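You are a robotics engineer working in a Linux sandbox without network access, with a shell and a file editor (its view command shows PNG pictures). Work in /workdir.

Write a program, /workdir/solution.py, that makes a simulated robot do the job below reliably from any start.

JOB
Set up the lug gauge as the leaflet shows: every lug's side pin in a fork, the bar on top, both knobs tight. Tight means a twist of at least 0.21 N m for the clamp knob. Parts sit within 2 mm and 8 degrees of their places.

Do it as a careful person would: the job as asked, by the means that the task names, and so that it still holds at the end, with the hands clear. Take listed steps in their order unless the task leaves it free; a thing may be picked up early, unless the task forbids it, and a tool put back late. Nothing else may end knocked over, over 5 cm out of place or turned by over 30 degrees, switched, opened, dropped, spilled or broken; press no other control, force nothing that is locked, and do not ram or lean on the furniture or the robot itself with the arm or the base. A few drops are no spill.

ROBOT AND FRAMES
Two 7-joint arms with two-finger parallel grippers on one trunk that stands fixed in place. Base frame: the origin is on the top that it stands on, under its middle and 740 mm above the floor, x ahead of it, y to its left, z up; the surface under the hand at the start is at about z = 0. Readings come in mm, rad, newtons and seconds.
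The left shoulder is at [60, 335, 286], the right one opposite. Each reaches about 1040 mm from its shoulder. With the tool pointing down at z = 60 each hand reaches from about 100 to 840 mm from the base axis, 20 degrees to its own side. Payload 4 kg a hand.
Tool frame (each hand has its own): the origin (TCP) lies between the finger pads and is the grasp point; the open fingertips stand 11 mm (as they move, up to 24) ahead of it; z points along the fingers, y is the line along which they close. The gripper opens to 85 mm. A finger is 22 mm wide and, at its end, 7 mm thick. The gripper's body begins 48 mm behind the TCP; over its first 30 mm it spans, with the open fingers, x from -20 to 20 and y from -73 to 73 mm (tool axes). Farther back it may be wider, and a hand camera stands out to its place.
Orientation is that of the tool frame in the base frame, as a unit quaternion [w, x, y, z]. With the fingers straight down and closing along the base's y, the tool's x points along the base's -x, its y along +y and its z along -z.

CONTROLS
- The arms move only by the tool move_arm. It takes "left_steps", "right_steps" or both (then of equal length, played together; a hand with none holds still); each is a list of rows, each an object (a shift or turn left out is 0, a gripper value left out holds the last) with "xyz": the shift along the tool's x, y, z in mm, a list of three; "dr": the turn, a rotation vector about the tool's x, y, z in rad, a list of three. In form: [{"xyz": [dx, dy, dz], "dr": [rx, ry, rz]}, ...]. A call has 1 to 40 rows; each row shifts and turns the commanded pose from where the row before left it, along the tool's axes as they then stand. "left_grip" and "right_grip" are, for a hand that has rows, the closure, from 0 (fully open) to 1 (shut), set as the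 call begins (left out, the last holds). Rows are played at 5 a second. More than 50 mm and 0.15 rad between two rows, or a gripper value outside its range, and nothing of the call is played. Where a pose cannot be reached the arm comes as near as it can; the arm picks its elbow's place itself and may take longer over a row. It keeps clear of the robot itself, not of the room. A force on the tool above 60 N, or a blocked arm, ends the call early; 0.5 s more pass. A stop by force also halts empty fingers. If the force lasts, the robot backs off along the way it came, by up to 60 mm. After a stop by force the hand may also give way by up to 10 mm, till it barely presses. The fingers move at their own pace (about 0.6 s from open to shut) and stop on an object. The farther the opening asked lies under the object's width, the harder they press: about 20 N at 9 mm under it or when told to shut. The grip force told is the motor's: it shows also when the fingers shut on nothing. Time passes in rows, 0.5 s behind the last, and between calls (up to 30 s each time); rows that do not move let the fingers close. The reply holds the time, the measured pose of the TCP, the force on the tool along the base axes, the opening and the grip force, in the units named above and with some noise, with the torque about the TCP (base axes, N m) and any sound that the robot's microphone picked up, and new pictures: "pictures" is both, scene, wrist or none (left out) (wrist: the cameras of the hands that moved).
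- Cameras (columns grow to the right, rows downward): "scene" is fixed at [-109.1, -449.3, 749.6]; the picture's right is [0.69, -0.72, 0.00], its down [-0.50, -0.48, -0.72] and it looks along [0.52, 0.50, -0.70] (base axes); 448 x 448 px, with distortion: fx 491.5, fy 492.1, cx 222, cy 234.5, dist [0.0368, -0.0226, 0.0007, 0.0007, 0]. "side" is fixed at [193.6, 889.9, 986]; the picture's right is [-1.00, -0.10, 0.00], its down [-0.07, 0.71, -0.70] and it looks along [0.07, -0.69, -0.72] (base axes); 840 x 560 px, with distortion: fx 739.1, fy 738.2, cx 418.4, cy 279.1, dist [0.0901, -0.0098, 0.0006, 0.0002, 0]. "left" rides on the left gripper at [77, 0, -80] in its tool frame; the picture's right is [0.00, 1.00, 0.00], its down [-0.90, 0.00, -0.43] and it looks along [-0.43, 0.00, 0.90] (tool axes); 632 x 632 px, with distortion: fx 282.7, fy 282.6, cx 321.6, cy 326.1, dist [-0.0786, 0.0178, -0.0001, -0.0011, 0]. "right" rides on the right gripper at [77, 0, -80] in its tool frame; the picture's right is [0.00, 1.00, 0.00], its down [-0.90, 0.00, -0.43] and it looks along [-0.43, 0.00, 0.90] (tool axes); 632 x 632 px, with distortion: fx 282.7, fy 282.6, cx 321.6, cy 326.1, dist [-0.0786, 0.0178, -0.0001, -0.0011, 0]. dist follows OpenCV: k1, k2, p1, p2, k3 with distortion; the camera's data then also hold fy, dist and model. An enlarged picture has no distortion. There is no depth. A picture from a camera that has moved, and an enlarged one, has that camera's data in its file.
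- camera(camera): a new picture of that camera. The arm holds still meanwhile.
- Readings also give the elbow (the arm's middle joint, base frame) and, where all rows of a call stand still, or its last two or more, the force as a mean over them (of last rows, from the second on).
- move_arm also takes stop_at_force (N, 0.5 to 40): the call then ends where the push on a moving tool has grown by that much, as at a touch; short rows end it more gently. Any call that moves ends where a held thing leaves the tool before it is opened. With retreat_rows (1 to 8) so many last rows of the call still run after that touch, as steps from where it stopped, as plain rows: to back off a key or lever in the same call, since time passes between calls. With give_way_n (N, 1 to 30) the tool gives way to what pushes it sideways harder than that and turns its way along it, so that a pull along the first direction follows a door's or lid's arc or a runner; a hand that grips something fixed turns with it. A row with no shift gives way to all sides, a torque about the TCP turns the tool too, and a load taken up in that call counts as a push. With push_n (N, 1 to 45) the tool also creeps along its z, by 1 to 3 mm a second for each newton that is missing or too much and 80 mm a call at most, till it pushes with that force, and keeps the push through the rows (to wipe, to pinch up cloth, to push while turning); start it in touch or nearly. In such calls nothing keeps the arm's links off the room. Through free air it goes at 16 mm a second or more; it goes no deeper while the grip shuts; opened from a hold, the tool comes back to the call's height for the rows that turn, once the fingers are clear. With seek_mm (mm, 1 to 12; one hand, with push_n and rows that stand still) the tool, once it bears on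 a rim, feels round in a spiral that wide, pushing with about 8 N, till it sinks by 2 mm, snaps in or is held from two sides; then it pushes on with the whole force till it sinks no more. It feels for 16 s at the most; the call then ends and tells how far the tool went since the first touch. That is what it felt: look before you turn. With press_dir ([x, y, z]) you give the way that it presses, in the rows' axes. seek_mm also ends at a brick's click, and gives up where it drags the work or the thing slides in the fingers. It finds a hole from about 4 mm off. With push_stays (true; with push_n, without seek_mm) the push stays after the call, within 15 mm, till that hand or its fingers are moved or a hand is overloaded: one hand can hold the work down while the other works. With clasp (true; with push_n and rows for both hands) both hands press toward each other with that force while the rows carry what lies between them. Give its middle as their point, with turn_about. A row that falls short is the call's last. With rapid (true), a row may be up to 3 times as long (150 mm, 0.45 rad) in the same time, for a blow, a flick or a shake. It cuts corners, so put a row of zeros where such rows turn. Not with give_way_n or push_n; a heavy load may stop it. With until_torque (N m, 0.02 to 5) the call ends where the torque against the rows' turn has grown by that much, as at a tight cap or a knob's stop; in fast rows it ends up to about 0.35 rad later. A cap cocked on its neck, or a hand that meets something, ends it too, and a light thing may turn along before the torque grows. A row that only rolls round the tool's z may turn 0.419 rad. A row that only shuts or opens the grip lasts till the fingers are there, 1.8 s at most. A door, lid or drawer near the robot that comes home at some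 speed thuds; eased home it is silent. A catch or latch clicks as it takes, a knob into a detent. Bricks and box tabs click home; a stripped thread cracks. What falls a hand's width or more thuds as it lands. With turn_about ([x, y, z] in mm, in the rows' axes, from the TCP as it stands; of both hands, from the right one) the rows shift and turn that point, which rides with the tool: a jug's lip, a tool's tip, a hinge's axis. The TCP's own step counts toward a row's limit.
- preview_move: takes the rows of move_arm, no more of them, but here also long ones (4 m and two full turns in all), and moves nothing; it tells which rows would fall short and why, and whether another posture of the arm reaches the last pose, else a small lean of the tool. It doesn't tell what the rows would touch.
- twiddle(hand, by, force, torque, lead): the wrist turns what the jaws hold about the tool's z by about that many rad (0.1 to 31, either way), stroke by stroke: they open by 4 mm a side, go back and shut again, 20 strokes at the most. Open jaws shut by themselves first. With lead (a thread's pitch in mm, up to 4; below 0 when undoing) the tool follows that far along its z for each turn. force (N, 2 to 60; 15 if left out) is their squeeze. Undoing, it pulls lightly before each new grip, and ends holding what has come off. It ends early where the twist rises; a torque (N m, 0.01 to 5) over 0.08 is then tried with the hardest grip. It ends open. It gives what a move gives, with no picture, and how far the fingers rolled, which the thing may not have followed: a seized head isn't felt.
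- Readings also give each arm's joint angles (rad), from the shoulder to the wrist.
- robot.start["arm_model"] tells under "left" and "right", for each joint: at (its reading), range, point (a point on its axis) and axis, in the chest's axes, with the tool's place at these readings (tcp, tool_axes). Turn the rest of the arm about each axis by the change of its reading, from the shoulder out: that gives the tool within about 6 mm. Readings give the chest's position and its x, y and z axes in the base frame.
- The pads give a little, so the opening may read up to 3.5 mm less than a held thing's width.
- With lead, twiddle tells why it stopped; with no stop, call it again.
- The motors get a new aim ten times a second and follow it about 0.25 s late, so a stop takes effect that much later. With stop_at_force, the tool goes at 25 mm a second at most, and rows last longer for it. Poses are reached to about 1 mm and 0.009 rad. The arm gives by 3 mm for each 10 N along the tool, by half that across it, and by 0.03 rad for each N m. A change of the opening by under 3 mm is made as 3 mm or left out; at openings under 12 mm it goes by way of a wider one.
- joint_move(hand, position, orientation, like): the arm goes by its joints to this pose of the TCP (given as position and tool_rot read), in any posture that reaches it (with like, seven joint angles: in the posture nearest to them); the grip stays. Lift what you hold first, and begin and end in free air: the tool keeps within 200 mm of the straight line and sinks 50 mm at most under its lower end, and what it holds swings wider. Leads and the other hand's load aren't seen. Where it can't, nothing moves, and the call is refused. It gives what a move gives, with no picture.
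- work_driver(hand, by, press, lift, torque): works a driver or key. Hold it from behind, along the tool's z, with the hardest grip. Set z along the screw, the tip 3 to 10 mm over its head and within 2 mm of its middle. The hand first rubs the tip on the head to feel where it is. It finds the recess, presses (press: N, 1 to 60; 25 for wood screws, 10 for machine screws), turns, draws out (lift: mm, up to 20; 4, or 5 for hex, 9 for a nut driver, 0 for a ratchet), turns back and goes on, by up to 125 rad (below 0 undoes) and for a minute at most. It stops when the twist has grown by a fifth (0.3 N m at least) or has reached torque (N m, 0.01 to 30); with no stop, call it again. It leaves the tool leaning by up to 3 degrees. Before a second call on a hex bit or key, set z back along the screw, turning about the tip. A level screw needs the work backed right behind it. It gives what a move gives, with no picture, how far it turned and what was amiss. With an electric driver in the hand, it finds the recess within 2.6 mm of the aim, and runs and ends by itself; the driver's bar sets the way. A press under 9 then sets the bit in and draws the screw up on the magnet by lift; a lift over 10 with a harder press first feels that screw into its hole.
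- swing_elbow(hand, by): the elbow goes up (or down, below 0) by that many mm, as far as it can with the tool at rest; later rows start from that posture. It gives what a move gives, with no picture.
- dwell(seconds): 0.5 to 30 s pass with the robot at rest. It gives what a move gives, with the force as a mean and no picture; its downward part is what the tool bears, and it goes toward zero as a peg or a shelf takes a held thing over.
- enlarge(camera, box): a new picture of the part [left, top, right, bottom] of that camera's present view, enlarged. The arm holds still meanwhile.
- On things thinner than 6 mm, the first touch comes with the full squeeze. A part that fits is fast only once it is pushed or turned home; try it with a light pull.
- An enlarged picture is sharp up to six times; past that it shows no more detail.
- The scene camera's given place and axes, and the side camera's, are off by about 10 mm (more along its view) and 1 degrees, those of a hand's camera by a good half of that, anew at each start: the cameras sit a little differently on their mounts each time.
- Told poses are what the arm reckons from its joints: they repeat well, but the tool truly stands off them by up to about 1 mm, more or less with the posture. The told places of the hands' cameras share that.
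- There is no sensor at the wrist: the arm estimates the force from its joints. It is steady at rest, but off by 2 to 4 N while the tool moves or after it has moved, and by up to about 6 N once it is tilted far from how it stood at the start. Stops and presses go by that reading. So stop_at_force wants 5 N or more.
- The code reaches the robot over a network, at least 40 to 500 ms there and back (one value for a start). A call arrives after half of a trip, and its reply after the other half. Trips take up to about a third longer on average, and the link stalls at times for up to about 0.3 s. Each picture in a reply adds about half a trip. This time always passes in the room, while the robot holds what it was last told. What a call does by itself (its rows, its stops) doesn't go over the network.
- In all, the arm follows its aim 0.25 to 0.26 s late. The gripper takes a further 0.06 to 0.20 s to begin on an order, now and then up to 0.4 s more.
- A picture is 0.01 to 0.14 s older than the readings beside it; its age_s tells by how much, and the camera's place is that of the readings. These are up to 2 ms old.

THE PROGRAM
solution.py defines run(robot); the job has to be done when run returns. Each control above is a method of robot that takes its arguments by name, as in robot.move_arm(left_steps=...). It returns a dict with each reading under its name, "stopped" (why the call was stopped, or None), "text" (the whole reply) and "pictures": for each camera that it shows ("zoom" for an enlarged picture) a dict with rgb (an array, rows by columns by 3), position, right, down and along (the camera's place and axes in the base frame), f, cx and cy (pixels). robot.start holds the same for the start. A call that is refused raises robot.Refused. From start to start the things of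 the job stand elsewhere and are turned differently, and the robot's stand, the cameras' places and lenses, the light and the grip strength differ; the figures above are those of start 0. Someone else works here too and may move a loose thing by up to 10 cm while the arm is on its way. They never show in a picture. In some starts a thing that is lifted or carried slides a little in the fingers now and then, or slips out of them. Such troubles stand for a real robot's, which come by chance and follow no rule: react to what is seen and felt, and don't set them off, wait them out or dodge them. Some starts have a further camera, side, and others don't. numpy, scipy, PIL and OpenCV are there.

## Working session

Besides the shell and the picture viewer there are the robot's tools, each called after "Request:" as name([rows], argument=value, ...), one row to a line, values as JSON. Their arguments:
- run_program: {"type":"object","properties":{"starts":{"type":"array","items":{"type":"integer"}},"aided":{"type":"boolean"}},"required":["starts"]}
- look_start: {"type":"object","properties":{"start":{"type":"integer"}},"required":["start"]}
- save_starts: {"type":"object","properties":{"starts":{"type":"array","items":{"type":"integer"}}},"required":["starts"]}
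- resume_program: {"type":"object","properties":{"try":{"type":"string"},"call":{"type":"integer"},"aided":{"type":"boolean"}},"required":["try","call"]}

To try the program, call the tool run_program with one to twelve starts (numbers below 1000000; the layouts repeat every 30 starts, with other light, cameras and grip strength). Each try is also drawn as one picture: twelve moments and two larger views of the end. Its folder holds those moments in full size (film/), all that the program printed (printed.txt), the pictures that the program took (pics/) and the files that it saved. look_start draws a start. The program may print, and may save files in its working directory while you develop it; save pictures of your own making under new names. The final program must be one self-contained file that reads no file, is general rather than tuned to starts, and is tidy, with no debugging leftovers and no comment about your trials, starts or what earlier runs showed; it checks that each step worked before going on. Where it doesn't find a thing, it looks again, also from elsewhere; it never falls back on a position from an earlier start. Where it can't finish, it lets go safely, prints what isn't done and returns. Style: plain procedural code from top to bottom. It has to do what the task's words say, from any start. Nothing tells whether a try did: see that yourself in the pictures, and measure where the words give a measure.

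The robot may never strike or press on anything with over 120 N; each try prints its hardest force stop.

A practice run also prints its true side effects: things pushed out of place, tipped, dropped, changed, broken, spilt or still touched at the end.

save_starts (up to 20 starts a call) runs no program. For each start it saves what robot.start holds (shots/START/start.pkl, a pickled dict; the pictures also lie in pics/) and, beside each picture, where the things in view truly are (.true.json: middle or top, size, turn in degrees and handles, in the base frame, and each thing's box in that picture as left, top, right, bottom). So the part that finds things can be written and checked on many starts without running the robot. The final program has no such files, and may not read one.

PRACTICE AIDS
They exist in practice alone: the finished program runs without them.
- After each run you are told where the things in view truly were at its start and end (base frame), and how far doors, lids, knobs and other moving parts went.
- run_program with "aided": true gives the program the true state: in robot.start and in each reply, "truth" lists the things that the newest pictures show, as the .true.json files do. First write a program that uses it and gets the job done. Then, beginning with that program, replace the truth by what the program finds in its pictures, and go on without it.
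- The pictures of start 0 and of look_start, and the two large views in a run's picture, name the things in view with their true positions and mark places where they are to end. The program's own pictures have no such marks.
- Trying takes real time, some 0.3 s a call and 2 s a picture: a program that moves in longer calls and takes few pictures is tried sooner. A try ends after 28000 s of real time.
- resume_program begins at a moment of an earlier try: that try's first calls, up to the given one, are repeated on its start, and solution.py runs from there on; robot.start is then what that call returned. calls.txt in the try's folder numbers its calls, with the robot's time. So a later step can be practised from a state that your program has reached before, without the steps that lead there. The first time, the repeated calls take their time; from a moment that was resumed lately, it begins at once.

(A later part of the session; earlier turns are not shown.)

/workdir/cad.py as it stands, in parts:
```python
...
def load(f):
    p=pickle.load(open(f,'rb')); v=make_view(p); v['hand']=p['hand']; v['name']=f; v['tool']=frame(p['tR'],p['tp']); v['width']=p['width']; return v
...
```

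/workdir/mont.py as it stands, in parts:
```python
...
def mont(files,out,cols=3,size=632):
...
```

Request:
run_program(starts=[135,136,137,138,139,140,141,142,143,144,145,146])

```text
start 135: the program ran to its end; ended at 942 s after 396 calls; force stops 0; side effects: none; picture: runs/045_start135/film.png
truly, at the start (base frame, mm): gauge base middle [385.0, -20.0, 42.0], turned -90.0 degrees; plated lug middle [436.0, 185.0, 22.0], turned 166.0 degrees; plated lug middle [372.0, 185.0, 22.0], turned -160.0 degrees; plated lug middle [312.0, 185.0, 22.0], turned 174.0 degrees; nest block middle [206.0, 92.0, 18.0], turned 6.0 degrees; plated lug middle [463.0, -210.0, 21.0], turned -142.0 degrees; plated lug middle [313.0, -177.0, 18.0], turned 84.0 degrees; plated lug middle [391.0, -218.0, 22.0], turned -18.0 degrees; nest block middle [277.0, -95.0, 20.0], turned -90.0 degrees; gauge bar middle [472.0, -20.0, 23.0], turned -90.0 degrees; clamp knob middle [288.0, 278.0, 18.0], turned -50.0 degrees; clamp knob middle [400.0, -334.0, 18.0], turned 167.0 degrees; gauge leaflet middle [620.0, -20.0, 133.0], turned -90.0 degrees; gauge kit board middle [360.0, -20.0, 9.0], turned -90.0 degrees; yellow cloth middle [369.0, -552.0, 18.0], its own corners [[302.0, -486.0, 1.0], [266.0, -571.0, 21.0], [469.0, -581.0, 3.0], [404.0, -450.0, 1.0]], 34% lying open
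truly, at the end (base frame, mm): gauge base middle [385.0, -20.0, 42.0], turned -90.0 degrees; plated lug middle [385.0, 1.0, 46.0], turned 180.0 degrees; plated lug middle [385.0, 67.0, 46.0], turned 180.0 degrees; plated lug middle [385.0, 34.0, 46.0], turned -180.0 degrees; nest block middle [382.0, 34.0, 36.0], turned -90.0 degrees; plated lug middle [385.0, -75.0, 46.0], turned -180.0 degrees; plated lug middle [385.0, -107.0, 46.0], turned 180.0 degrees; plated lug middle [385.0, -42.0, 46.0], turned -180.0 degrees; nest block middle [382.0, -75.0, 36.0], turned -90.0 degrees; gauge bar middle [394.0, -21.0, 55.0], turned -90.0 degrees; clamp knob middle [394.0, 108.0, 67.0], turned -137.0 degrees; clamp knob middle [394.0, -148.0, 67.0], turned 59.0 degrees; yellow cloth middle [369.0, -552.0, 18.0], its own corners [[302.0, -486.0, 1.0], [266.0, -571.0, 21.0], [469.0, -581.0, 3.0], [404.0, -450.0, 1.0]], 34% lying open; white tray middle [605.0, 530.0, 15.0], turned -90.0 degrees
The gauge is set up and both knobs are tight.

start 136: the program ran to its end; ended at 1045 s after 390 calls; force stops 0; side effects: none; picture: runs/045_start136/film.png
truly, at the start (base frame, mm): gauge base middle [331.0, 19.0, 42.0], turned -90.0 degrees; plated lug middle [412.0, 234.0, 22.0], turned 14.0 degrees; plated lug middle [319.0, 224.0, 22.0], turned -160.0 degrees; plated lug middle [250.0, 34.0, 18.0], turned -126.0 degrees; nest block middle [160.0, 224.0, 18.0], turned -96.0 degrees; plated lug middle [433.0, -172.0, 18.0], turned -36.0 degrees; plated lug middle [316.0, -186.0, 22.0], turned 160.0 degrees; plated lug middle [241.0, -150.0, 22.0], turned 164.0 degrees; nest block middle [227.0, -23.0, 20.0], turned -180.0 degrees; gauge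 bar middle [418.0, 18.0, 23.0], turned -90.0 degrees; clamp knob middle [290.0, 302.0, 18.0], turned -74.0 degrees; clamp knob middle [323.0, -236.0, 18.0], turned -58.0 degrees; gauge leaflet middle [573.0, 38.0, 133.0], turned -92.0 degrees; gauge kit board middle [306.0, 19.0, 9.0], turned -90.0 degrees; yellow cloth middle [319.0, -502.0, 18.0], its own corners [[252.0, -436.0, 1.0], [216.0, -521.0, 21.0], [419.0, -531.0, 3.0], [354.0, -400.0, 1.0]], 34% lying open
truly, at the end (base frame, mm): gauge base middle [331.0, 19.0, 42.0], turned -91.0 degrees; plated lug middle [332.0, 73.0, 46.0], turned 178.0 degrees; plated lug middle [333.0, 106.0, 46.0], turned 178.0 degrees; plated lug middle [332.0, 40.0, 46.0], turned 178.0 degrees; nest block middle [329.0, 73.0, 36.0], turned -91.0 degrees; plated lug middle [331.0, -37.0, 46.0], turned 179.0 degrees; plated lug middle [331.0, -4.0, 46.0], turned 180.0 degrees; plated lug middle [331.0, -70.0, 46.0], turned 180.0 degrees; nest block middle [328.0, -37.0, 36.0], turned -91.0 degrees; gauge bar middle [340.0, 18.0, 55.0], turned -91.0 degrees; clamp knob middle [342.0, 147.0, 67.0], turned 137.0 degrees; clamp knob middle [339.0, -109.0, 67.0], turned -180.0 degrees; yellow cloth middle [319.0, -502.0, 18.0], its own corners [[252.0, -436.0, 1.0], [216.0, -521.0, 21.0], [419.0, -531.0, 3.0], [354.0, -400.0, 1.0]], 34% lying open; white tray middle [555.0, 580.0, 15.0], turned -90.0 degrees
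The gauge is set up and both knobs are tight.

start 137: the program ran to its end; ended at 871 s after 366 calls; force stops 0; side effects: none; picture: runs/045_start137/film.png
truly, at the start (base frame, mm): gauge base middle [385.0, -20.0, 42.0], turned -90.0 degrees; plated lug middle [469.0, 164.0, 21.0], turned 167.0 degrees; plated lug middle [411.0, 199.0, 22.0], turned 145.0 degrees; plated lug middle [336.0, 157.0, 20.0], turned -133.0 degrees; nest block middle [278.0, 55.0, 20.0], turned -90.0 degrees; plated lug middle [436.0, -210.0, 22.0], turned 124.0 degrees; plated lug middle [301.0, -191.0, 22.0], turned 165.0 degrees; plated lug middle [487.0, -236.0, 18.0], turned 116.0 degrees; nest block middle [254.0, -52.0, 20.0], turned -2.0 degrees; gauge bar middle [472.0, -20.0, 23.0], turned -90.0 degrees; clamp knob middle [360.0, 296.0, 18.0], turned 12.0 degrees; clamp knob middle [410.0, -287.0, 18.0], turned 172.0 degrees; gauge leaflet middle [623.0, -86.0, 133.0], turned -89.0 degrees; gauge kit board middle [360.0, -20.0, 9.0], turned -90.0 degrees; yellow cloth middle [369.0, -552.0, 18.0], its own corners [[302.0, -486.0, 1.0], [266.0, -571.0, 21.0], [469.0, -581.0, 3.0], [404.0, -450.0, 1.0]], 34% lying open
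truly, at the end (base frame, mm): gauge base middle [385.0, -20.0, 42.0], turned -90.0 degrees; plated lug middle [386.0, 68.0, 46.0], turned 180.0 degrees; plated lug middle [385.0, 34.0, 46.0], turned 179.0 degrees; plated lug middle [385.0, 2.0, 46.0], turned 180.0 degrees; nest block middle [382.0, 35.0, 36.0], turned -90.0 degrees; plated lug middle [386.0, -42.0, 46.0], turned 180.0 degrees; plated lug middle [385.0, -108.0, 46.0], turned -180.0 degrees; plated lug middle [385.0, -75.0, 46.0], turned -180.0 degrees; nest block middle [382.0, -75.0, 36.0], turned -90.0 degrees; gauge bar middle [394.0, -20.0, 55.0], turned -90.0 degrees; clamp knob middle [393.0, -148.0, 67.0], turned -60.0 degrees; clamp knob middle [394.0, 108.0, 67.0], turned 141.0 degrees; yellow cloth middle [369.0, -552.0, 18.0], its own corners [[302.0, -486.0, 1.0], [266.0, -571.0, 21.0], [469.0, -581.0, 3.0], [404.0, -450.0, 1.0]], 34% lying open; white tray middle [605.0, 530.0, 15.0], turned -90.0 degrees
The gauge is set up and both knobs are tight.

start 138: the program ran to its end; ended at 1479 s after 605 calls; force stops 0; side effects: none; picture: runs/045_start138/film.png
truly, at the start (base frame, mm): gauge base middle [285.0, 80.0, 42.0], turned -90.0 degrees; plated lug middle [205.0, 122.0, 18.0], turned 62.0 degrees; plated lug middle [394.0, 259.0, 18.0], turned 129.0 degrees; plated lug middle [212.0, 285.0, 22.0], turned 174.0 degrees; nest block middle [112.0, 217.0, 19.0], turned -39.0 degrees; plated lug middle [390.0, -140.0, 18.0], turned -120.0 degrees; plated lug middle [345.0, -109.0, 22.0], turned -91.0 degrees; plated lug middle [196.0, -87.0, 18.0], turned 177.0 degrees; nest block middle [167.0, 18.0, 20.0], turned 158.0 degrees; gauge bar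 middle [372.0, 80.0, 23.0], turned -90.0 degrees; clamp knob middle [270.0, 441.0, 8.0], turned -142.0 degrees; clamp knob middle [332.0, -239.0, 18.0], turned 155.0 degrees; gauge leaflet middle [532.0, 31.0, 133.0], turned -90.0 degrees; gauge kit board middle [260.0, 80.0, 9.0], turned -90.0 degrees
truly, at the end (base frame, mm): gauge base middle [285.0, 80.0, 42.0], turned -90.0 degrees; plated lug middle [284.0, 167.0, 46.0], turned -179.0 degrees; plated lug middle [286.0, 135.0, 46.0], turned -179.0 degrees; plated lug middle [286.0, 102.0, 46.0], turned -179.0 degrees; nest block middle [282.0, 135.0, 36.0], turned -89.0 degrees; plated lug middle [285.0, 24.0, 46.0], turned -180.0 degrees; plated lug middle [285.0, 58.0, 46.0], turned -180.0 degrees; plated lug middle [286.0, -8.0, 46.0], turned -180.0 degrees; nest block middle [283.0, 25.0, 36.0], turned -90.0 degrees; gauge bar middle [294.0, 80.0, 55.0], turned -90.0 degrees; clamp knob middle [294.0, 208.0, 67.0], turned 61.0 degrees; clamp knob middle [294.0, -48.0, 67.0], turned -30.0 degrees; white tray middle [505.0, 630.0, 15.0], turned -90.0 degrees; yellow cloth middle [269.0, -452.0, 18.0], its own corners [[202.0, -386.0, 1.0], [166.0, -471.0, 21.0], [370.0, -481.0, 3.0], [304.0, -350.0, 1.0]], 34% lying open
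Setback: stopped in row 13 (left hand): the held thing left the tool; the commanded pose is now the measured one
Setback: no grasp fits the black part
The gauge is set up and both knobs are tight.

start 139: the program ran to its end; ended at 1374 s after 438 calls; force stops 0; side effects: none; picture: runs/045_start139/film.png
truly, at the start (base frame, mm): gauge base middle [337.0, 33.0, 42.0], turned -89.0 degrees; plated lug middle [389.0, 213.0, 22.0], turned 29.0 degrees; plated lug middle [322.0, 237.0, 22.0], turned -159.0 degrees; plated lug middle [271.0, 202.0, 21.0], turned 98.0 degrees; nest block middle [179.0, 202.0, 20.0], turned -75.0 degrees; plated lug middle [269.0, -43.0, 18.0], turned 165.0 degrees; plated lug middle [404.0, -176.0, 22.0], turned 35.0 degrees; plated lug middle [308.0, -158.0, 22.0], turned 127.0 degrees; nest block middle [199.0, -65.0, 20.0], turned 90.0 degrees; gauge bar middle [424.0, 34.0, 23.0], turned -89.0 degrees; clamp knob middle [388.0, 299.0, 18.0], turned -145.0 degrees; clamp knob middle [311.0, -214.0, 18.0], turned 120.0 degrees; gauge leaflet middle [570.0, 30.0, 133.0], turned -90.0 degrees; gauge kit board middle [312.0, 33.0, 9.0], turned -89.0 degrees; yellow cloth middle [319.0, -502.0, 18.0], its own corners [[252.0, -436.0, 1.0], [216.0, -521.0, 21.0], [420.0, -531.0, 3.0], [354.0, -400.0, 1.0]], 34% lying open
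truly, at the end (base frame, mm): gauge base middle [337.0, 33.0, 42.0], turned -89.0 degrees; plated lug middle [337.0, 121.0, 46.0], turned -180.0 degrees; plated lug middle [338.0, 55.0, 46.0], turned -179.0 degrees; plated lug middle [338.0, 88.0, 46.0], turned -179.0 degrees; nest block middle [335.0, 88.0, 36.0], turned -89.0 degrees; plated lug middle [338.0, -55.0, 46.0], turned 179.0 degrees; plated lug middle [338.0, 11.0, 46.0], turned -180.0 degrees; plated lug middle [338.0, -22.0, 46.0], turned -179.0 degrees; nest block middle [335.0, -22.0, 36.0], turned -90.0 degrees; gauge bar middle [347.0, 33.0, 55.0], turned -89.0 degrees; clamp knob middle [345.0, 161.0, 67.0], turned 156.0 degrees; clamp knob middle [348.0, -95.0, 67.0], turned 13.0 degrees; yellow cloth middle [319.0, -502.0, 18.0], its own corners [[252.0, -436.0, 1.0], [216.0, -521.0, 21.0], [420.0, -531.0, 3.0], [354.0, -400.0, 1.0]], 34% lying open; white tray middle [555.0, 580.0, 15.0], turned -90.0 degrees
Setback: the part is no longer where it was
The gauge is set up and both knobs are tight.

start 140: the program ran to its end; ended at 882 s after 375 calls; force stops 0; side effects: none; picture: runs/045_start140/film.png
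truly, at the start (base frame, mm): gauge base middle [335.0, -70.0, 42.0], turned -90.0 degrees; plated lug middle [386.0, 135.0, 22.0], turned 166.0 degrees; plated lug middle [322.0, 135.0, 22.0], turned -160.0 degrees; plated lug middle [430.0, 115.0, 18.0], turned -169.0 degrees; nest block middle [171.0, 128.0, 20.0], turned 13.0 degrees; plated lug middle [362.0, -269.0, 24.0], turned 6.0 degrees; plated lug middle [254.0, -73.0, 18.0], turned 180.0 degrees; plated lug middle [424.0, -248.0, 18.0], turned 141.0 degrees; nest block middle [234.0, -164.0, 20.0], turned -59.0 degrees; gauge bar middle [422.0, -70.0, 23.0], turned -90.0 degrees; clamp knob middle [339.0, 285.0, 8.0], turned 146.0 degrees; clamp knob middle [279.0, -346.0, 18.0], turned 99.0 degrees; gauge leaflet middle [571.0, -72.0, 133.0], turned -91.0 degrees; gauge kit board middle [310.0, -70.0, 9.0], turned -90.0 degrees
truly, at the end (base frame, mm): gauge base middle [335.0, -70.0, 42.0], turned -90.0 degrees; plated lug middle [336.0, 18.0, 46.0], turned 180.0 degrees; plated lug middle [336.0, -15.0, 46.0], turned 180.0 degrees; plated lug middle [336.0, -48.0, 46.0], turned 180.0 degrees; nest block middle [333.0, -15.0, 36.0], turned -90.0 degrees; plated lug middle [335.0, -125.0, 46.0], turned -180.0 degrees; plated lug middle [336.0, -157.0, 46.0], turned -179.0 degrees; plated lug middle [335.0, -91.0, 46.0], turned -180.0 degrees; nest block middle [333.0, -125.0, 36.0], turned -90.0 degrees; gauge bar middle [344.0, -70.0, 55.0], turned -90.0 degrees; clamp knob middle [344.0, -198.0, 67.0], turned 6.0 degrees; clamp knob middle [344.0, 58.0, 67.0], turned 45.0 degrees; yellow cloth middle [319.0, -602.0, 18.0], its own corners [[252.0, -536.0, 1.0], [216.0, -621.0, 21.0], [419.0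, -631.0, 3.0], [354.0, -500.0, 1.0]], 34% lying open; white tray middle [555.0, 480.0, 15.0], turned -90.0 degrees
The gauge is set up and both knobs are tight.

start 141: the program ran to its end; ended at 1753 s after 575 calls; force stops 0; side effects: none; picture: runs/045_start141/film.png
truly, at the start (base frame, mm): gauge base middle [335.0, 30.0, 42.0], turned -90.0 degrees; plated lug middle [246.0, 186.0, 18.0], turned -119.0 degrees; plated lug middle [322.0, 235.0, 22.0], turned -160.0 degrees; plated lug middle [434.0, 237.0, 18.0], turned -166.0 degrees; nest block middle [167.0, 149.0, 19.0], turned -99.0 degrees; plated lug middle [425.0, -155.0, 20.0], turned 83.0 degrees; plated lug middle [257.0, 70.0, 18.0], turned -82.0 degrees; plated lug middle [259.0, -113.0, 18.0], turned 90.0 degrees; nest block middle [171.0, -150.0, 20.0], turned 109.0 degrees; gauge bar middle [422.0, 30.0, 23.0], turned -90.0 degrees; clamp knob middle [250.0, 309.0, 18.0], turned 66.0 degrees; clamp knob middle [350.0, -294.0, 18.0], turned 92.0 degrees; gauge leaflet middle [570.0, 30.0, 133.0], turned -90.0 degrees; gauge kit board middle [310.0, 30.0, 9.0], turned -90.0 degrees; white tray middle [555.0, 580.0, 15.0], turned -90.0 degrees
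truly, at the end (base frame, mm): gauge base middle [335.0, 30.0, 42.0], turned -90.0 degrees; plated lug middle [335.0, 119.0, 46.0], turned -180.0 degrees; plated lug middle [335.0, 86.0, 46.0], turned -180.0 degrees; plated lug middle [335.0, 53.0, 46.0], turned -180.0 degrees; nest block middle [332.0, 86.0, 36.0], turned -90.0 degrees; plated lug middle [335.0, -57.0, 46.0], turned -180.0 degrees; plated lug middle [335.0, 9.0, 46.0], turned -180.0 degrees; plated lug middle [335.0, -24.0, 46.0], turned -180.0 degrees; nest block middle [332.0, -24.0, 36.0], turned -90.0 degrees; gauge bar middle [344.0, 30.0, 55.0], turned -90.0 degrees; clamp knob middle [344.0, 158.0, 67.0], turned 19.0 degrees; clamp knob middle [344.0, -98.0, 67.0], turned 41.0 degrees; yellow cloth middle [319.0, -502.0, 18.0], its own corners [[252.0, -436.0, 1.0], [216.0, -521.0, 21.0], [419.0, -531.0, 3.0], [354.0, -400.0, 1.0]], 34% lying open; white tray middle [555.0, 580.0, 15.0], turned -90.0 degrees
Setback: stopped in row 12 (left hand): the held thing left the tool; the commanded pose is now the measured one
Setback: stopped in row 2 (right hand): the held thing left the tool; the commanded pose is now the measured one
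Setback: no grasp fits the gold part
The gauge is set up and both knobs are tight.

start 142: the program ran to its end; ended at 971 s after 401 calls; force stops 0; side effects: none; picture: runs/045_start142/film.png
truly, at the start (base frame, mm): gauge base middle [285.0, 30.0, 42.0], turned -90.0 degrees; plated lug middle [202.0, 185.0, 18.0], turned 17.0 degrees; plated lug middle [386.0, 220.0, 18.0], turned 47.0 degrees; plated lug middle [273.0, 205.0, 22.0], turned -95.0 degrees; nest block middle [93.0, 179.0, 15.0], turned 80.0 degrees; plated lug middle [382.0, -140.0, 18.0], turned -88.0 degrees; plated lug middle [268.0, -145.0, 18.0], turned -178.0 degrees; plated lug middle [207.0, -131.0, 18.0], turned -142.0 degrees; nest block middle [125.0, -94.0, 20.0], turned 94.0 degrees; gauge bar middle [372.0, 30.0, 23.0], turned -90.0 degrees; clamp knob middle [379.0, 307.0, 18.0], turned 37.0 degrees; clamp knob middle [212.0, -220.0, 18.0], turned 38.0 degrees; gauge leaflet middle [522.0, 18.0, 133.0], turned -88.0 degrees; gauge kit board middle [260.0, 30.0, 9.0], turned -90.0 degrees
truly, at the end (base frame, mm): gauge base middle [285.0, 30.0, 42.0], turned -90.0 degrees; plated lug middle [285.0, 51.0, 46.0], turned 180.0 degrees; plated lug middle [286.0, 118.0, 46.0], turned 180.0 degrees; plated lug middle [286.0, 84.0, 46.0], turned 180.0 degrees; nest block middle [282.0, 84.0, 36.0], turned -90.0 degrees; plated lug middle [285.0, -59.0, 46.0], turned 180.0 degrees; plated lug middle [285.0, 7.0, 46.0], turned 180.0 degrees; plated lug middle [285.0, -26.0, 46.0], turned 180.0 degrees; nest block middle [283.0, -26.0, 36.0], turned -90.0 degrees; gauge bar middle [294.0, 30.0, 55.0], turned -90.0 degrees; clamp knob middle [294.0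, 158.0, 67.0], turned -28.0 degrees; clamp knob middle [294.0, -98.0, 67.0], turned -109.0 degrees; yellow cloth middle [269.0, -502.0, 18.0], its own corners [[202.0, -436.0, 1.0], [166.0, -521.0, 21.0], [370.0, -531.0, 3.0], [304.0, -400.0, 1.0]], 34% lying open; white tray middle [505.0, 580.0, 15.0], turned -90.0 degrees
The gauge is set up and both knobs are tight.

start 143: the program ran to its end; ended at 1093 s after 378 calls; force stops 0; side effects: none; picture: runs/045_start143/film.png
truly, at the start (base frame, mm): gauge base middle [373.0, -7.0, 42.0], turned -93.0 degrees; plated lug middle [470.0, 196.0, 18.0], turned -144.0 degrees; plated lug middle [381.0, 185.0, 22.0], turned -106.0 degrees; plated lug middle [321.0, 179.0, 22.0], turned 61.0 degrees; nest block middle [225.0, 237.0, 20.0], turned -173.0 degrees; plated lug middle [449.0, -214.0, 20.0], turned -16.0 degrees; plated lug middle [345.0, -181.0, 22.0], turned 23.0 degrees; plated lug middle [290.0, -208.0, 22.0], turned -177.0 degrees; nest block middle [263.0, -32.0, 20.0], turned 70.0 degrees; gauge bar middle [460.0, -11.0, 23.0], turned -93.0 degrees; clamp knob middle [372.0, 306.0, 18.0], turned -23.0 degrees; clamp knob middle [443.0, -262.0, 18.0], turned 150.0 degrees; gauge leaflet middle [620.0, -20.0, 133.0], turned -90.0 degrees; gauge kit board middle [348.0, -5.0, 9.0], turned -93.0 degrees
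truly, at the end (base frame, mm): gauge base middle [373.0, -6.0, 42.0], turned -93.0 degrees; plated lug middle [374.0, 16.0, 46.0], turned 177.0 degrees; plated lug middle [376.0, 49.0, 46.0], turned 177.0 degrees; plated lug middle [377.0, 81.0, 46.0], turned 177.0 degrees; nest block middle [373.0, 49.0, 36.0], turned -93.0 degrees; plated lug middle [369.0, -94.0, 46.0], turned 178.0 degrees; plated lug middle [371.0, -61.0, 46.0], turned 177.0 degrees; plated lug middle [372.0, -28.0, 46.0], turned 177.0 degrees; nest block middle [368.0, -61.0, 36.0], turned -93.0 degrees; gauge bar middle [382.0, -7.0, 55.0], turned -93.0 degrees; clamp knob middle [376.0, -135.0, 67.0], turned -163.0 degrees; clamp knob middle [388.0, 121.0, 67.0], turned 26.0 degrees; yellow cloth middle [369.0, -552.0, 18.0], its own corners [[302.0, -486.0, 1.0], [266.0, -571.0, 21.0], [469.0, -581.0, 3.0], [404.0, -450.0, 1.0]], 34% lying open; white tray middle [605.0, 530.0, 15.0], turned -90.0 degrees
Setback: the part is no longer where it was
The gauge is set up and both knobs are tight.

start 144: the program ran to its end; ended at 1016 s after 417 calls; force stops 0; side effects: none; picture: runs/045_start144/film.png
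truly, at the start (base frame, mm): gauge base middle [335.0, 30.0, 42.0], turned -90.0 degrees; plated lug middle [374.0, 251.0, 22.0], turned -170.0 degrees; plated lug middle [260.0, 253.0, 22.0], turned 95.0 degrees; plated lug middle [259.0, 187.0, 18.0], turned 161.0 degrees; nest block middle [139.0, 143.0, 16.0], turned 140.0 degrees; plated lug middle [257.0, -129.0, 18.0], turned -94.0 degrees; plated lug middle [306.0, -182.0, 22.0], turned -5.0 degrees; plated lug middle [262.0, -175.0, 22.0], turned -174.0 degrees; nest block middle [196.0, -39.0, 20.0], turned -72.0 degrees; gauge bar middle [422.0, 30.0, 23.0], turned -90.0 degrees; clamp knob middle [432.0, 282.0, 18.0], turned 42.0 degrees; clamp knob middle [350.0, -282.0, 18.0], turned -117.0 degrees; gauge leaflet middle [570.0, -1.0, 133.0], turned -89.0 degrees; gauge kit board middle [310.0, 30.0, 9.0], turned -90.0 degrees; white tray middle [555.0, 580.0, 15.0], turned -90.0 degrees
truly, at the end (base frame, mm): gauge base middle [335.0, 30.0, 42.0], turned -90.0 degrees; plated lug middle [335.0, 85.0, 46.0], turned 179.0 degrees; plated lug middle [336.0, 117.0, 46.0], turned 180.0 degrees; plated lug middle [335.0, 51.0, 46.0], turned 179.0 degrees; nest block middle [332.0, 85.0, 36.0], turned -91.0 degrees; plated lug middle [335.0, -59.0, 46.0], turned -179.0 degrees; plated lug middle [335.0, -26.0, 46.0], turned 180.0 degrees; plated lug middle [335.0, 7.0, 46.0], turned -179.0 degrees; nest block middle [332.0, -25.0, 36.0], turned -90.0 degrees; gauge bar middle [344.0, 30.0, 55.0], turned -90.0 degrees; clamp knob middle [344.0, -98.0, 67.0], turned -98.0 degrees; clamp knob middle [344.0, 158.0, 67.0], turned -109.0 degrees; yellow cloth middle [319.0, -502.0, 18.0], its own corners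 [[252.0, -436.0, 1.0], [216.0, -521.0, 21.0], [419.0, -531.0, 3.0], [354.0, -400.0, 1.0]], 34% lying open; white tray middle [555.0, 580.0, 15.0], turned -90.0 degrees
Setback: stopped in row 2 (left hand): the held thing left the tool; the commanded pose is now the measured one
The gauge is set up and both knobs are tight.

start 145: the program ran to its end; ended at 970 s after 398 calls; force stops 0; side effects: none; picture: runs/045_start145/film.png
truly, at the start (base frame, mm): gauge base middle [335.0, 30.0, 42.0], turned -90.0 degrees; plated lug middle [260.0, 52.0, 18.0], turned 115.0 degrees; plated lug middle [267.0, 176.0, 18.0], turned -160.0 degrees; plated lug middle [262.0, 235.0, 22.0], turned 174.0 degrees; nest block middle [162.0, 143.0, 18.0], turned -80.0 degrees; plated lug middle [359.0, -171.0, 22.0], turned -82.0 degrees; plated lug middle [293.0, -194.0, 22.0], turned -146.0 degrees; plated lug middle [438.0, -156.0, 18.0], turned -111.0 degrees; nest block middle [190.0, -147.0, 20.0], turned -78.0 degrees; gauge bar middle [422.0, 30.0, 23.0], turned -90.0 degrees; clamp knob middle [358.0, 330.0, 18.0], turned -146.0 degrees; clamp knob middle [407.0, -296.0, 18.0], turned -89.0 degrees; gauge leaflet middle [573.0, 48.0, 133.0], turned -91.0 degrees; gauge kit board middle [310.0, 30.0, 9.0], turned -90.0 degrees
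truly, at the end (base frame, mm): gauge base middle [335.0, 30.0, 42.0], turned -90.0 degrees; plated lug middle [336.0, 52.0, 46.0], turned 180.0 degrees; plated lug middle [335.0, 85.0, 46.0], turned -180.0 degrees; plated lug middle [336.0, 118.0, 46.0], turned -180.0 degrees; nest block middle [333.0, 85.0, 36.0], turned -90.0 degrees; plated lug middle [336.0, -25.0, 46.0], turned 179.0 degrees; plated lug middle [335.0, -58.0, 46.0], turned 179.0 degrees; plated lug middle [336.0, 8.0, 46.0], turned -180.0 degrees; nest block middle [333.0, -25.0, 36.0], turned -90.0 degrees; gauge bar middle [344.0, 30.0, 55.0], turned -90.0 degrees; clamp knob middle [344.0, -98.0, 67.0], turned 103.0 degrees; clamp knob middle [344.0, 158.0, 67.0], turned -61.0 degrees; yellow cloth middle [319.0, -502.0, 18.0], its own corners [[252.0, -436.0, 1.0], [216.0, -521.0, 21.0], [419.0, -531.0, 3.0], [354.0, -400.0, 1.0]], 34% lying open; white tray middle [555.0, 580.0, 15.0], turned -90.0 degrees
Setback: the part is no longer where it was
The gauge is set up and both knobs are tight.

start 146: the program ran to its end; ended at 1017 s after 354 calls; force stops 0; side effects: none; picture: runs/045_start146/film.png
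truly, at the start (base frame, mm): gauge base middle [387.0, -8.0, 42.0], turned -90.0 degrees; plated lug middle [480.0, 192.0, 18.0], turned -73.0 degrees; plated lug middle [401.0, 181.0, 22.0], turned 44.0 degrees; plated lug middle [306.0, 174.0, 22.0], turned -107.0 degrees; nest block middle [253.0, 98.0, 20.0], turned 17.0 degrees; plated lug middle [425.0, -210.0, 22.0], turned -52.0 degrees; plated lug middle [482.0, -216.0, 18.0], turned -152.0 degrees; plated lug middle [367.0, -217.0, 22.0], turned -27.0 degrees; nest block middle [250.0, -34.0, 20.0], turned -38.0 degrees; gauge bar middle [474.0, -8.0, 23.0], turned -90.0 degrees; clamp knob middle [460.0, 261.0, 18.0], turned -102.0 degrees; clamp knob middle [404.0, -323.0, 18.0], turned -141.0 degrees; gauge leaflet middle [621.0, -77.0, 133.0], turned -89.0 degrees; gauge kit board middle [362.0, -8.0, 9.0], turned -90.0 degrees; yellow cloth middle [369.0, -552.0, 18.0], its own corners [[302.0, -486.0, 1.0], [266.0, -571.0, 21.0], [469.0, -581.0, 3.0], [404.0, -450.0, 1.0]], 34% lying open
truly, at the end (base frame, mm): gauge base middle [388.0, -8.0, 42.0], turned -90.0 degrees; plated lug middle [388.0, 80.0, 46.0], turned -180.0 degrees; plated lug middle [388.0, 47.0, 46.0], turned -180.0 degrees; plated lug middle [388.0, 13.0, 46.0], turned 180.0 degrees; nest block middle [385.0, 47.0, 36.0], turned -90.0 degrees; plated lug middle [388.0, -30.0, 46.0], turned -180.0 degrees; plated lug middle [389.0, -96.0, 46.0], turned 179.0 degrees; plated lug middle [388.0, -64.0, 46.0], turned -180.0 degrees; nest block middle [386.0, -63.0, 36.0], turned -90.0 degrees; gauge bar middle [397.0, -8.0, 55.0], turned -90.0 degrees; clamp knob middle [397.0, -136.0, 67.0], turned 114.0 degrees; clamp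 knob middle [396.0, 120.0, 67.0], turned -125.0 degrees; yellow cloth middle [369.0, -552.0, 18.0], its own corners [[302.0, -486.0, 1.0], [266.0, -571.0, 21.0], [469.0, -581.0, 3.0], [404.0, -450.0, 1.0]], 34% lying open; white tray middle [605.0, 530.0, 15.0], turned -90.0 degrees
The gauge is set up and both knobs are tight.
```

View /workdir/runs/045_start138/film.png

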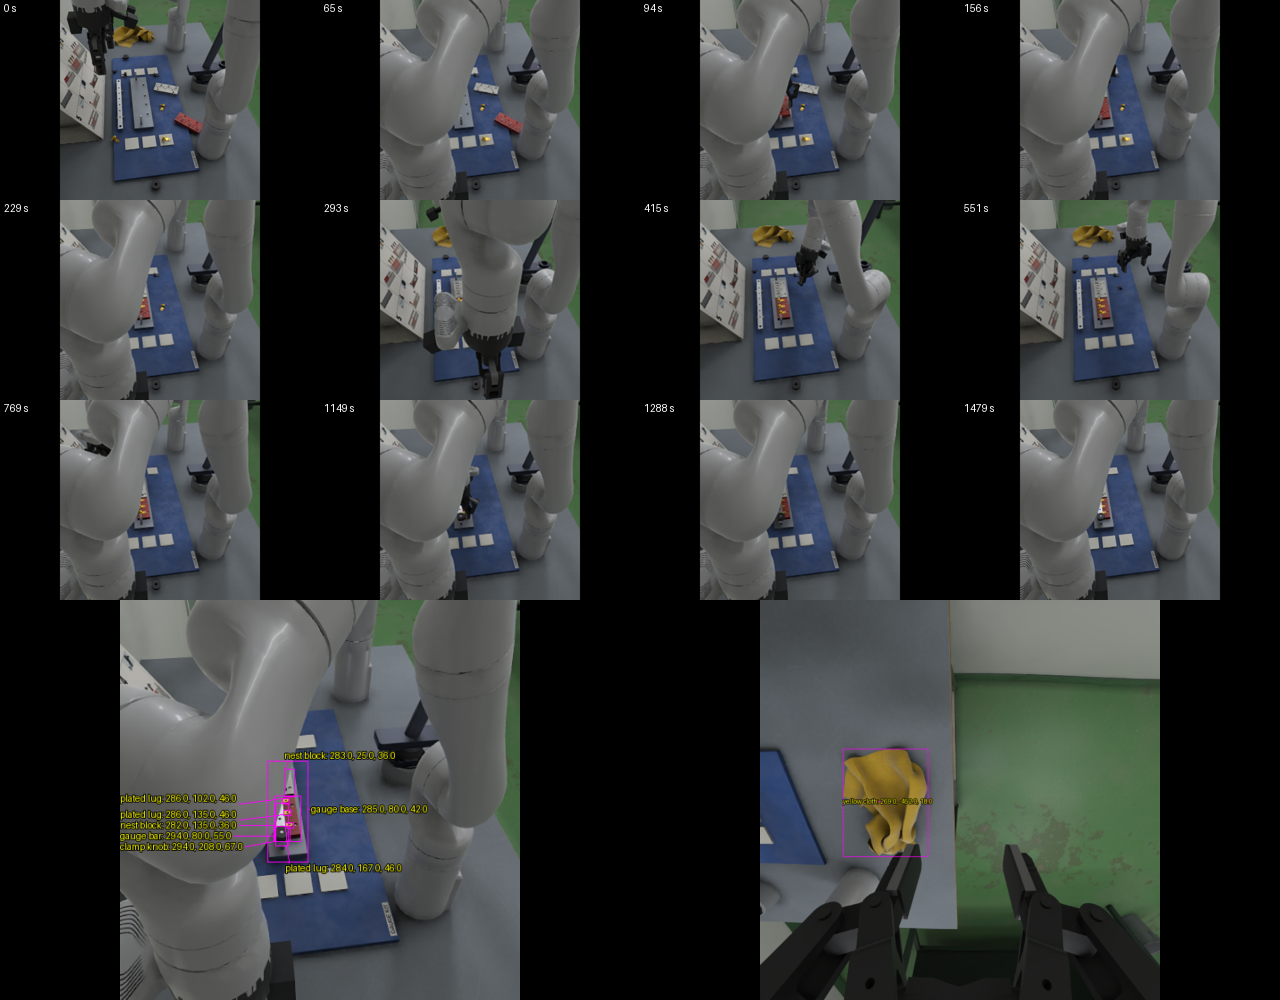

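```bash
cd /workdir && ls runs/045_start138 runs/045_start138/film && ls runs/045_start138/pics | wc -l && cat runs/045_start138/printed.txt && head -c 1500 runs/045_start138/calls.txt
```

```text
runs/045_start138:
calls.txt
film
film.png
pics
printed.txt
solution.py

runs/045_start138/film:
00_0s.png
01_65s.png
02_94s.png
03_156s.png
04_229s.png
05_293s.png
06_415s.png
07_551s.png
08_769s.png
09_1149s.png
10_1288s.png
11_1479s.png
308
Setback: stopped in row 13 (left hand): the held thing left the tool; the commanded pose is now the measured one
Setback: no grasp fits the black part
The gauge is set up and both knobs are tight.
1 1.9 s move_arm
2 2.1 s enlarge
3 3.2 s enlarge
4 10.0 s move_arm
5 10.2 s enlarge
6 10.5 s enlarge
7 12.9 s move_arm
8 13.0 s enlarge
9 13.3 s enlarge
10 15.9 s move_arm
11 16.1 s enlarge
12 16.4 s enlarge
13 22.4 s move_arm
14 23.4 s swing_elbow
15 23.6 s preview_move
16 25.9 s move_arm
17 26.0 s enlarge
18 27.8 s move_arm
19 28.0 s enlarge
20 53.7 s swing_elbow
21 53.9 s preview_move
22 55.6 s move_arm
23 55.8 s enlarge
24 57.5 s move_arm
25 57.7 s enlarge
26 64.6 s move_arm
27 67.6 s swing_elbow
28 68.7 s move_arm
29 76.7 s joint_move
30 76.9 s preview_move
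31 83.2 s move_arm
32 83.3 s enlarge
33 84.6 s move_arm
34 86.1 s move_arm
35 87.8 s move_arm
36 88.9 s move_arm
37 92.6 s move_arm
38 92.7 s enlarge
39 94.4 s move_arm
40 94.6 s enlarge
41 95.9 s move_arm
42 97.1 s move_arm
43 98.4 s move_arm
44 116.3 s move_arm
45 117.4 s joint_move
46 118.9 s move_arm
47 120.0 s move_arm
48 120.1 s enlarge
49 120.5 s preview_move
50 126.6 s move_arm
51 126.8 s enlarge
52 128.6 s move_arm
53 128.8 s enlarge
54 133.4 s swing_elbow
55 133.6 s preview_move
56 137.4 s move_arm
57 137.6 s enlarge
58 138.8 s move_arm
59 140.4 s move_arm
60 141.9 s move_arm
61 143.0 s move_arm
62 148.1 s move_arm
63 148.2 s enlarge
64 149.8 s move_arm
65 150.0 s enlarge
66 151.3 s move_arm
67 152.6 s move_arm
68 154.1 s move_arm
69 155.3 s move_arm
70 155.5 s enlarge
71 155.9 s preview_move
72 158.4 s move_arm
73 158.5 s enlarge
74 160.3 s move_arm
75 160.5 s enlarge
76 163.0 s preview_move
77 165.2 s move
```

```bash
cd /workdir && ls runs/045_start138/pics | head -8; ls runs/045_start138/pics | tail -4; cat mont.py; python - <<'EOF'
import json,glob
for r in ('138','141'):
    fs=sorted(glob.glob(f'/workdir/runs/045_start{r}/pics/*.json'))
    print(r,len(fs)); print(json.load(open(fs[10])))
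    print([(f.split('/')[-1][:3]) for f in fs if json.load(open(f))['position'][2]>380])
EOF
```

```text
000_left.json
000_left.png
000_right.json
000_right.png
000_scene.json
000_scene.png
000_side.json
000_side.png
653_zoom.json
653_zoom.png
655_zoom.json
655_zoom.png
import cv2,numpy as np,sys
def mont(files,out,cols=3,size=632):
    ims=[]
    for f in files:
        im=cv2.imread(f) if isinstance(f,str) else f
        im=cv2.resize(im,(size,size),interpolation=cv2.INTER_AREA)
        if isinstance(f,str): cv2.putText(im,f.split('/')[-1][:-4],(5,20),0,0.6,(0,255,255),1)
        ims.append(im)
    while len(ims)%cols: ims.append(ims[0]*0)
    cv2.imwrite(out,np.vstack([np.hstack(ims[i:i+cols]) for i in range(0,len(ims),cols)]))
if __name__=='__main__':
    mont(sys.argv[4:],sys.argv[1],int(sys.argv[2]),int(sys.argv[3]))
138 154
{'position': [386.5, 79.7, 400.5], 'right': [-0.0017, -1.0, -0.0013], 'down': [-0.9028, 0.0009, 0.4301], 'along': [-0.4301, 0.0019, -0.9028], 'f': 387.7, 'cx': 323.4, 'cy': 492.8, 'age_s': 0.018}
['000', '000', '000', '002', '006', '007', '009', '010', '013', '014', '185', '186', '188', '189', '191', '192', '352', '353', '355', '356', '359', '360']
141 163
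{'position': [386.2, 79.6, 398.9], 'right': [-0.0002, -1.0, -0.0014], 'down': [-0.9022, -0.0004, 0.4312], 'along': [-0.4312, 0.0013, -0.9022], 'f': 387.7, 'cx': 323.4, 'cy': 492.8, 'age_s': 0.03}
['000', '000', '009', '010', '012', '013', '016', '017', '087', '088', '090', '091', '093', '094', '148', '149', '151', '152', '154', '155', '270', '271', '273', '274', '276', '277']
```

```bash
cd /workdir && python - <<'EOF'
import glob
from mont import mont
for r,a,b in (('138',193,420),('141',156,330)):
    fs=[f for f in sorted(glob.glob(f'/workdir/runs/045_start{r}/pics/*zoom.png')) if a<int(f.split('/')[-1][:3])<b]
    print(len(fs)); mont(fs[:63],f'/tmp/m{r}.png',9,210)
EOF
```

```text
49
51
```

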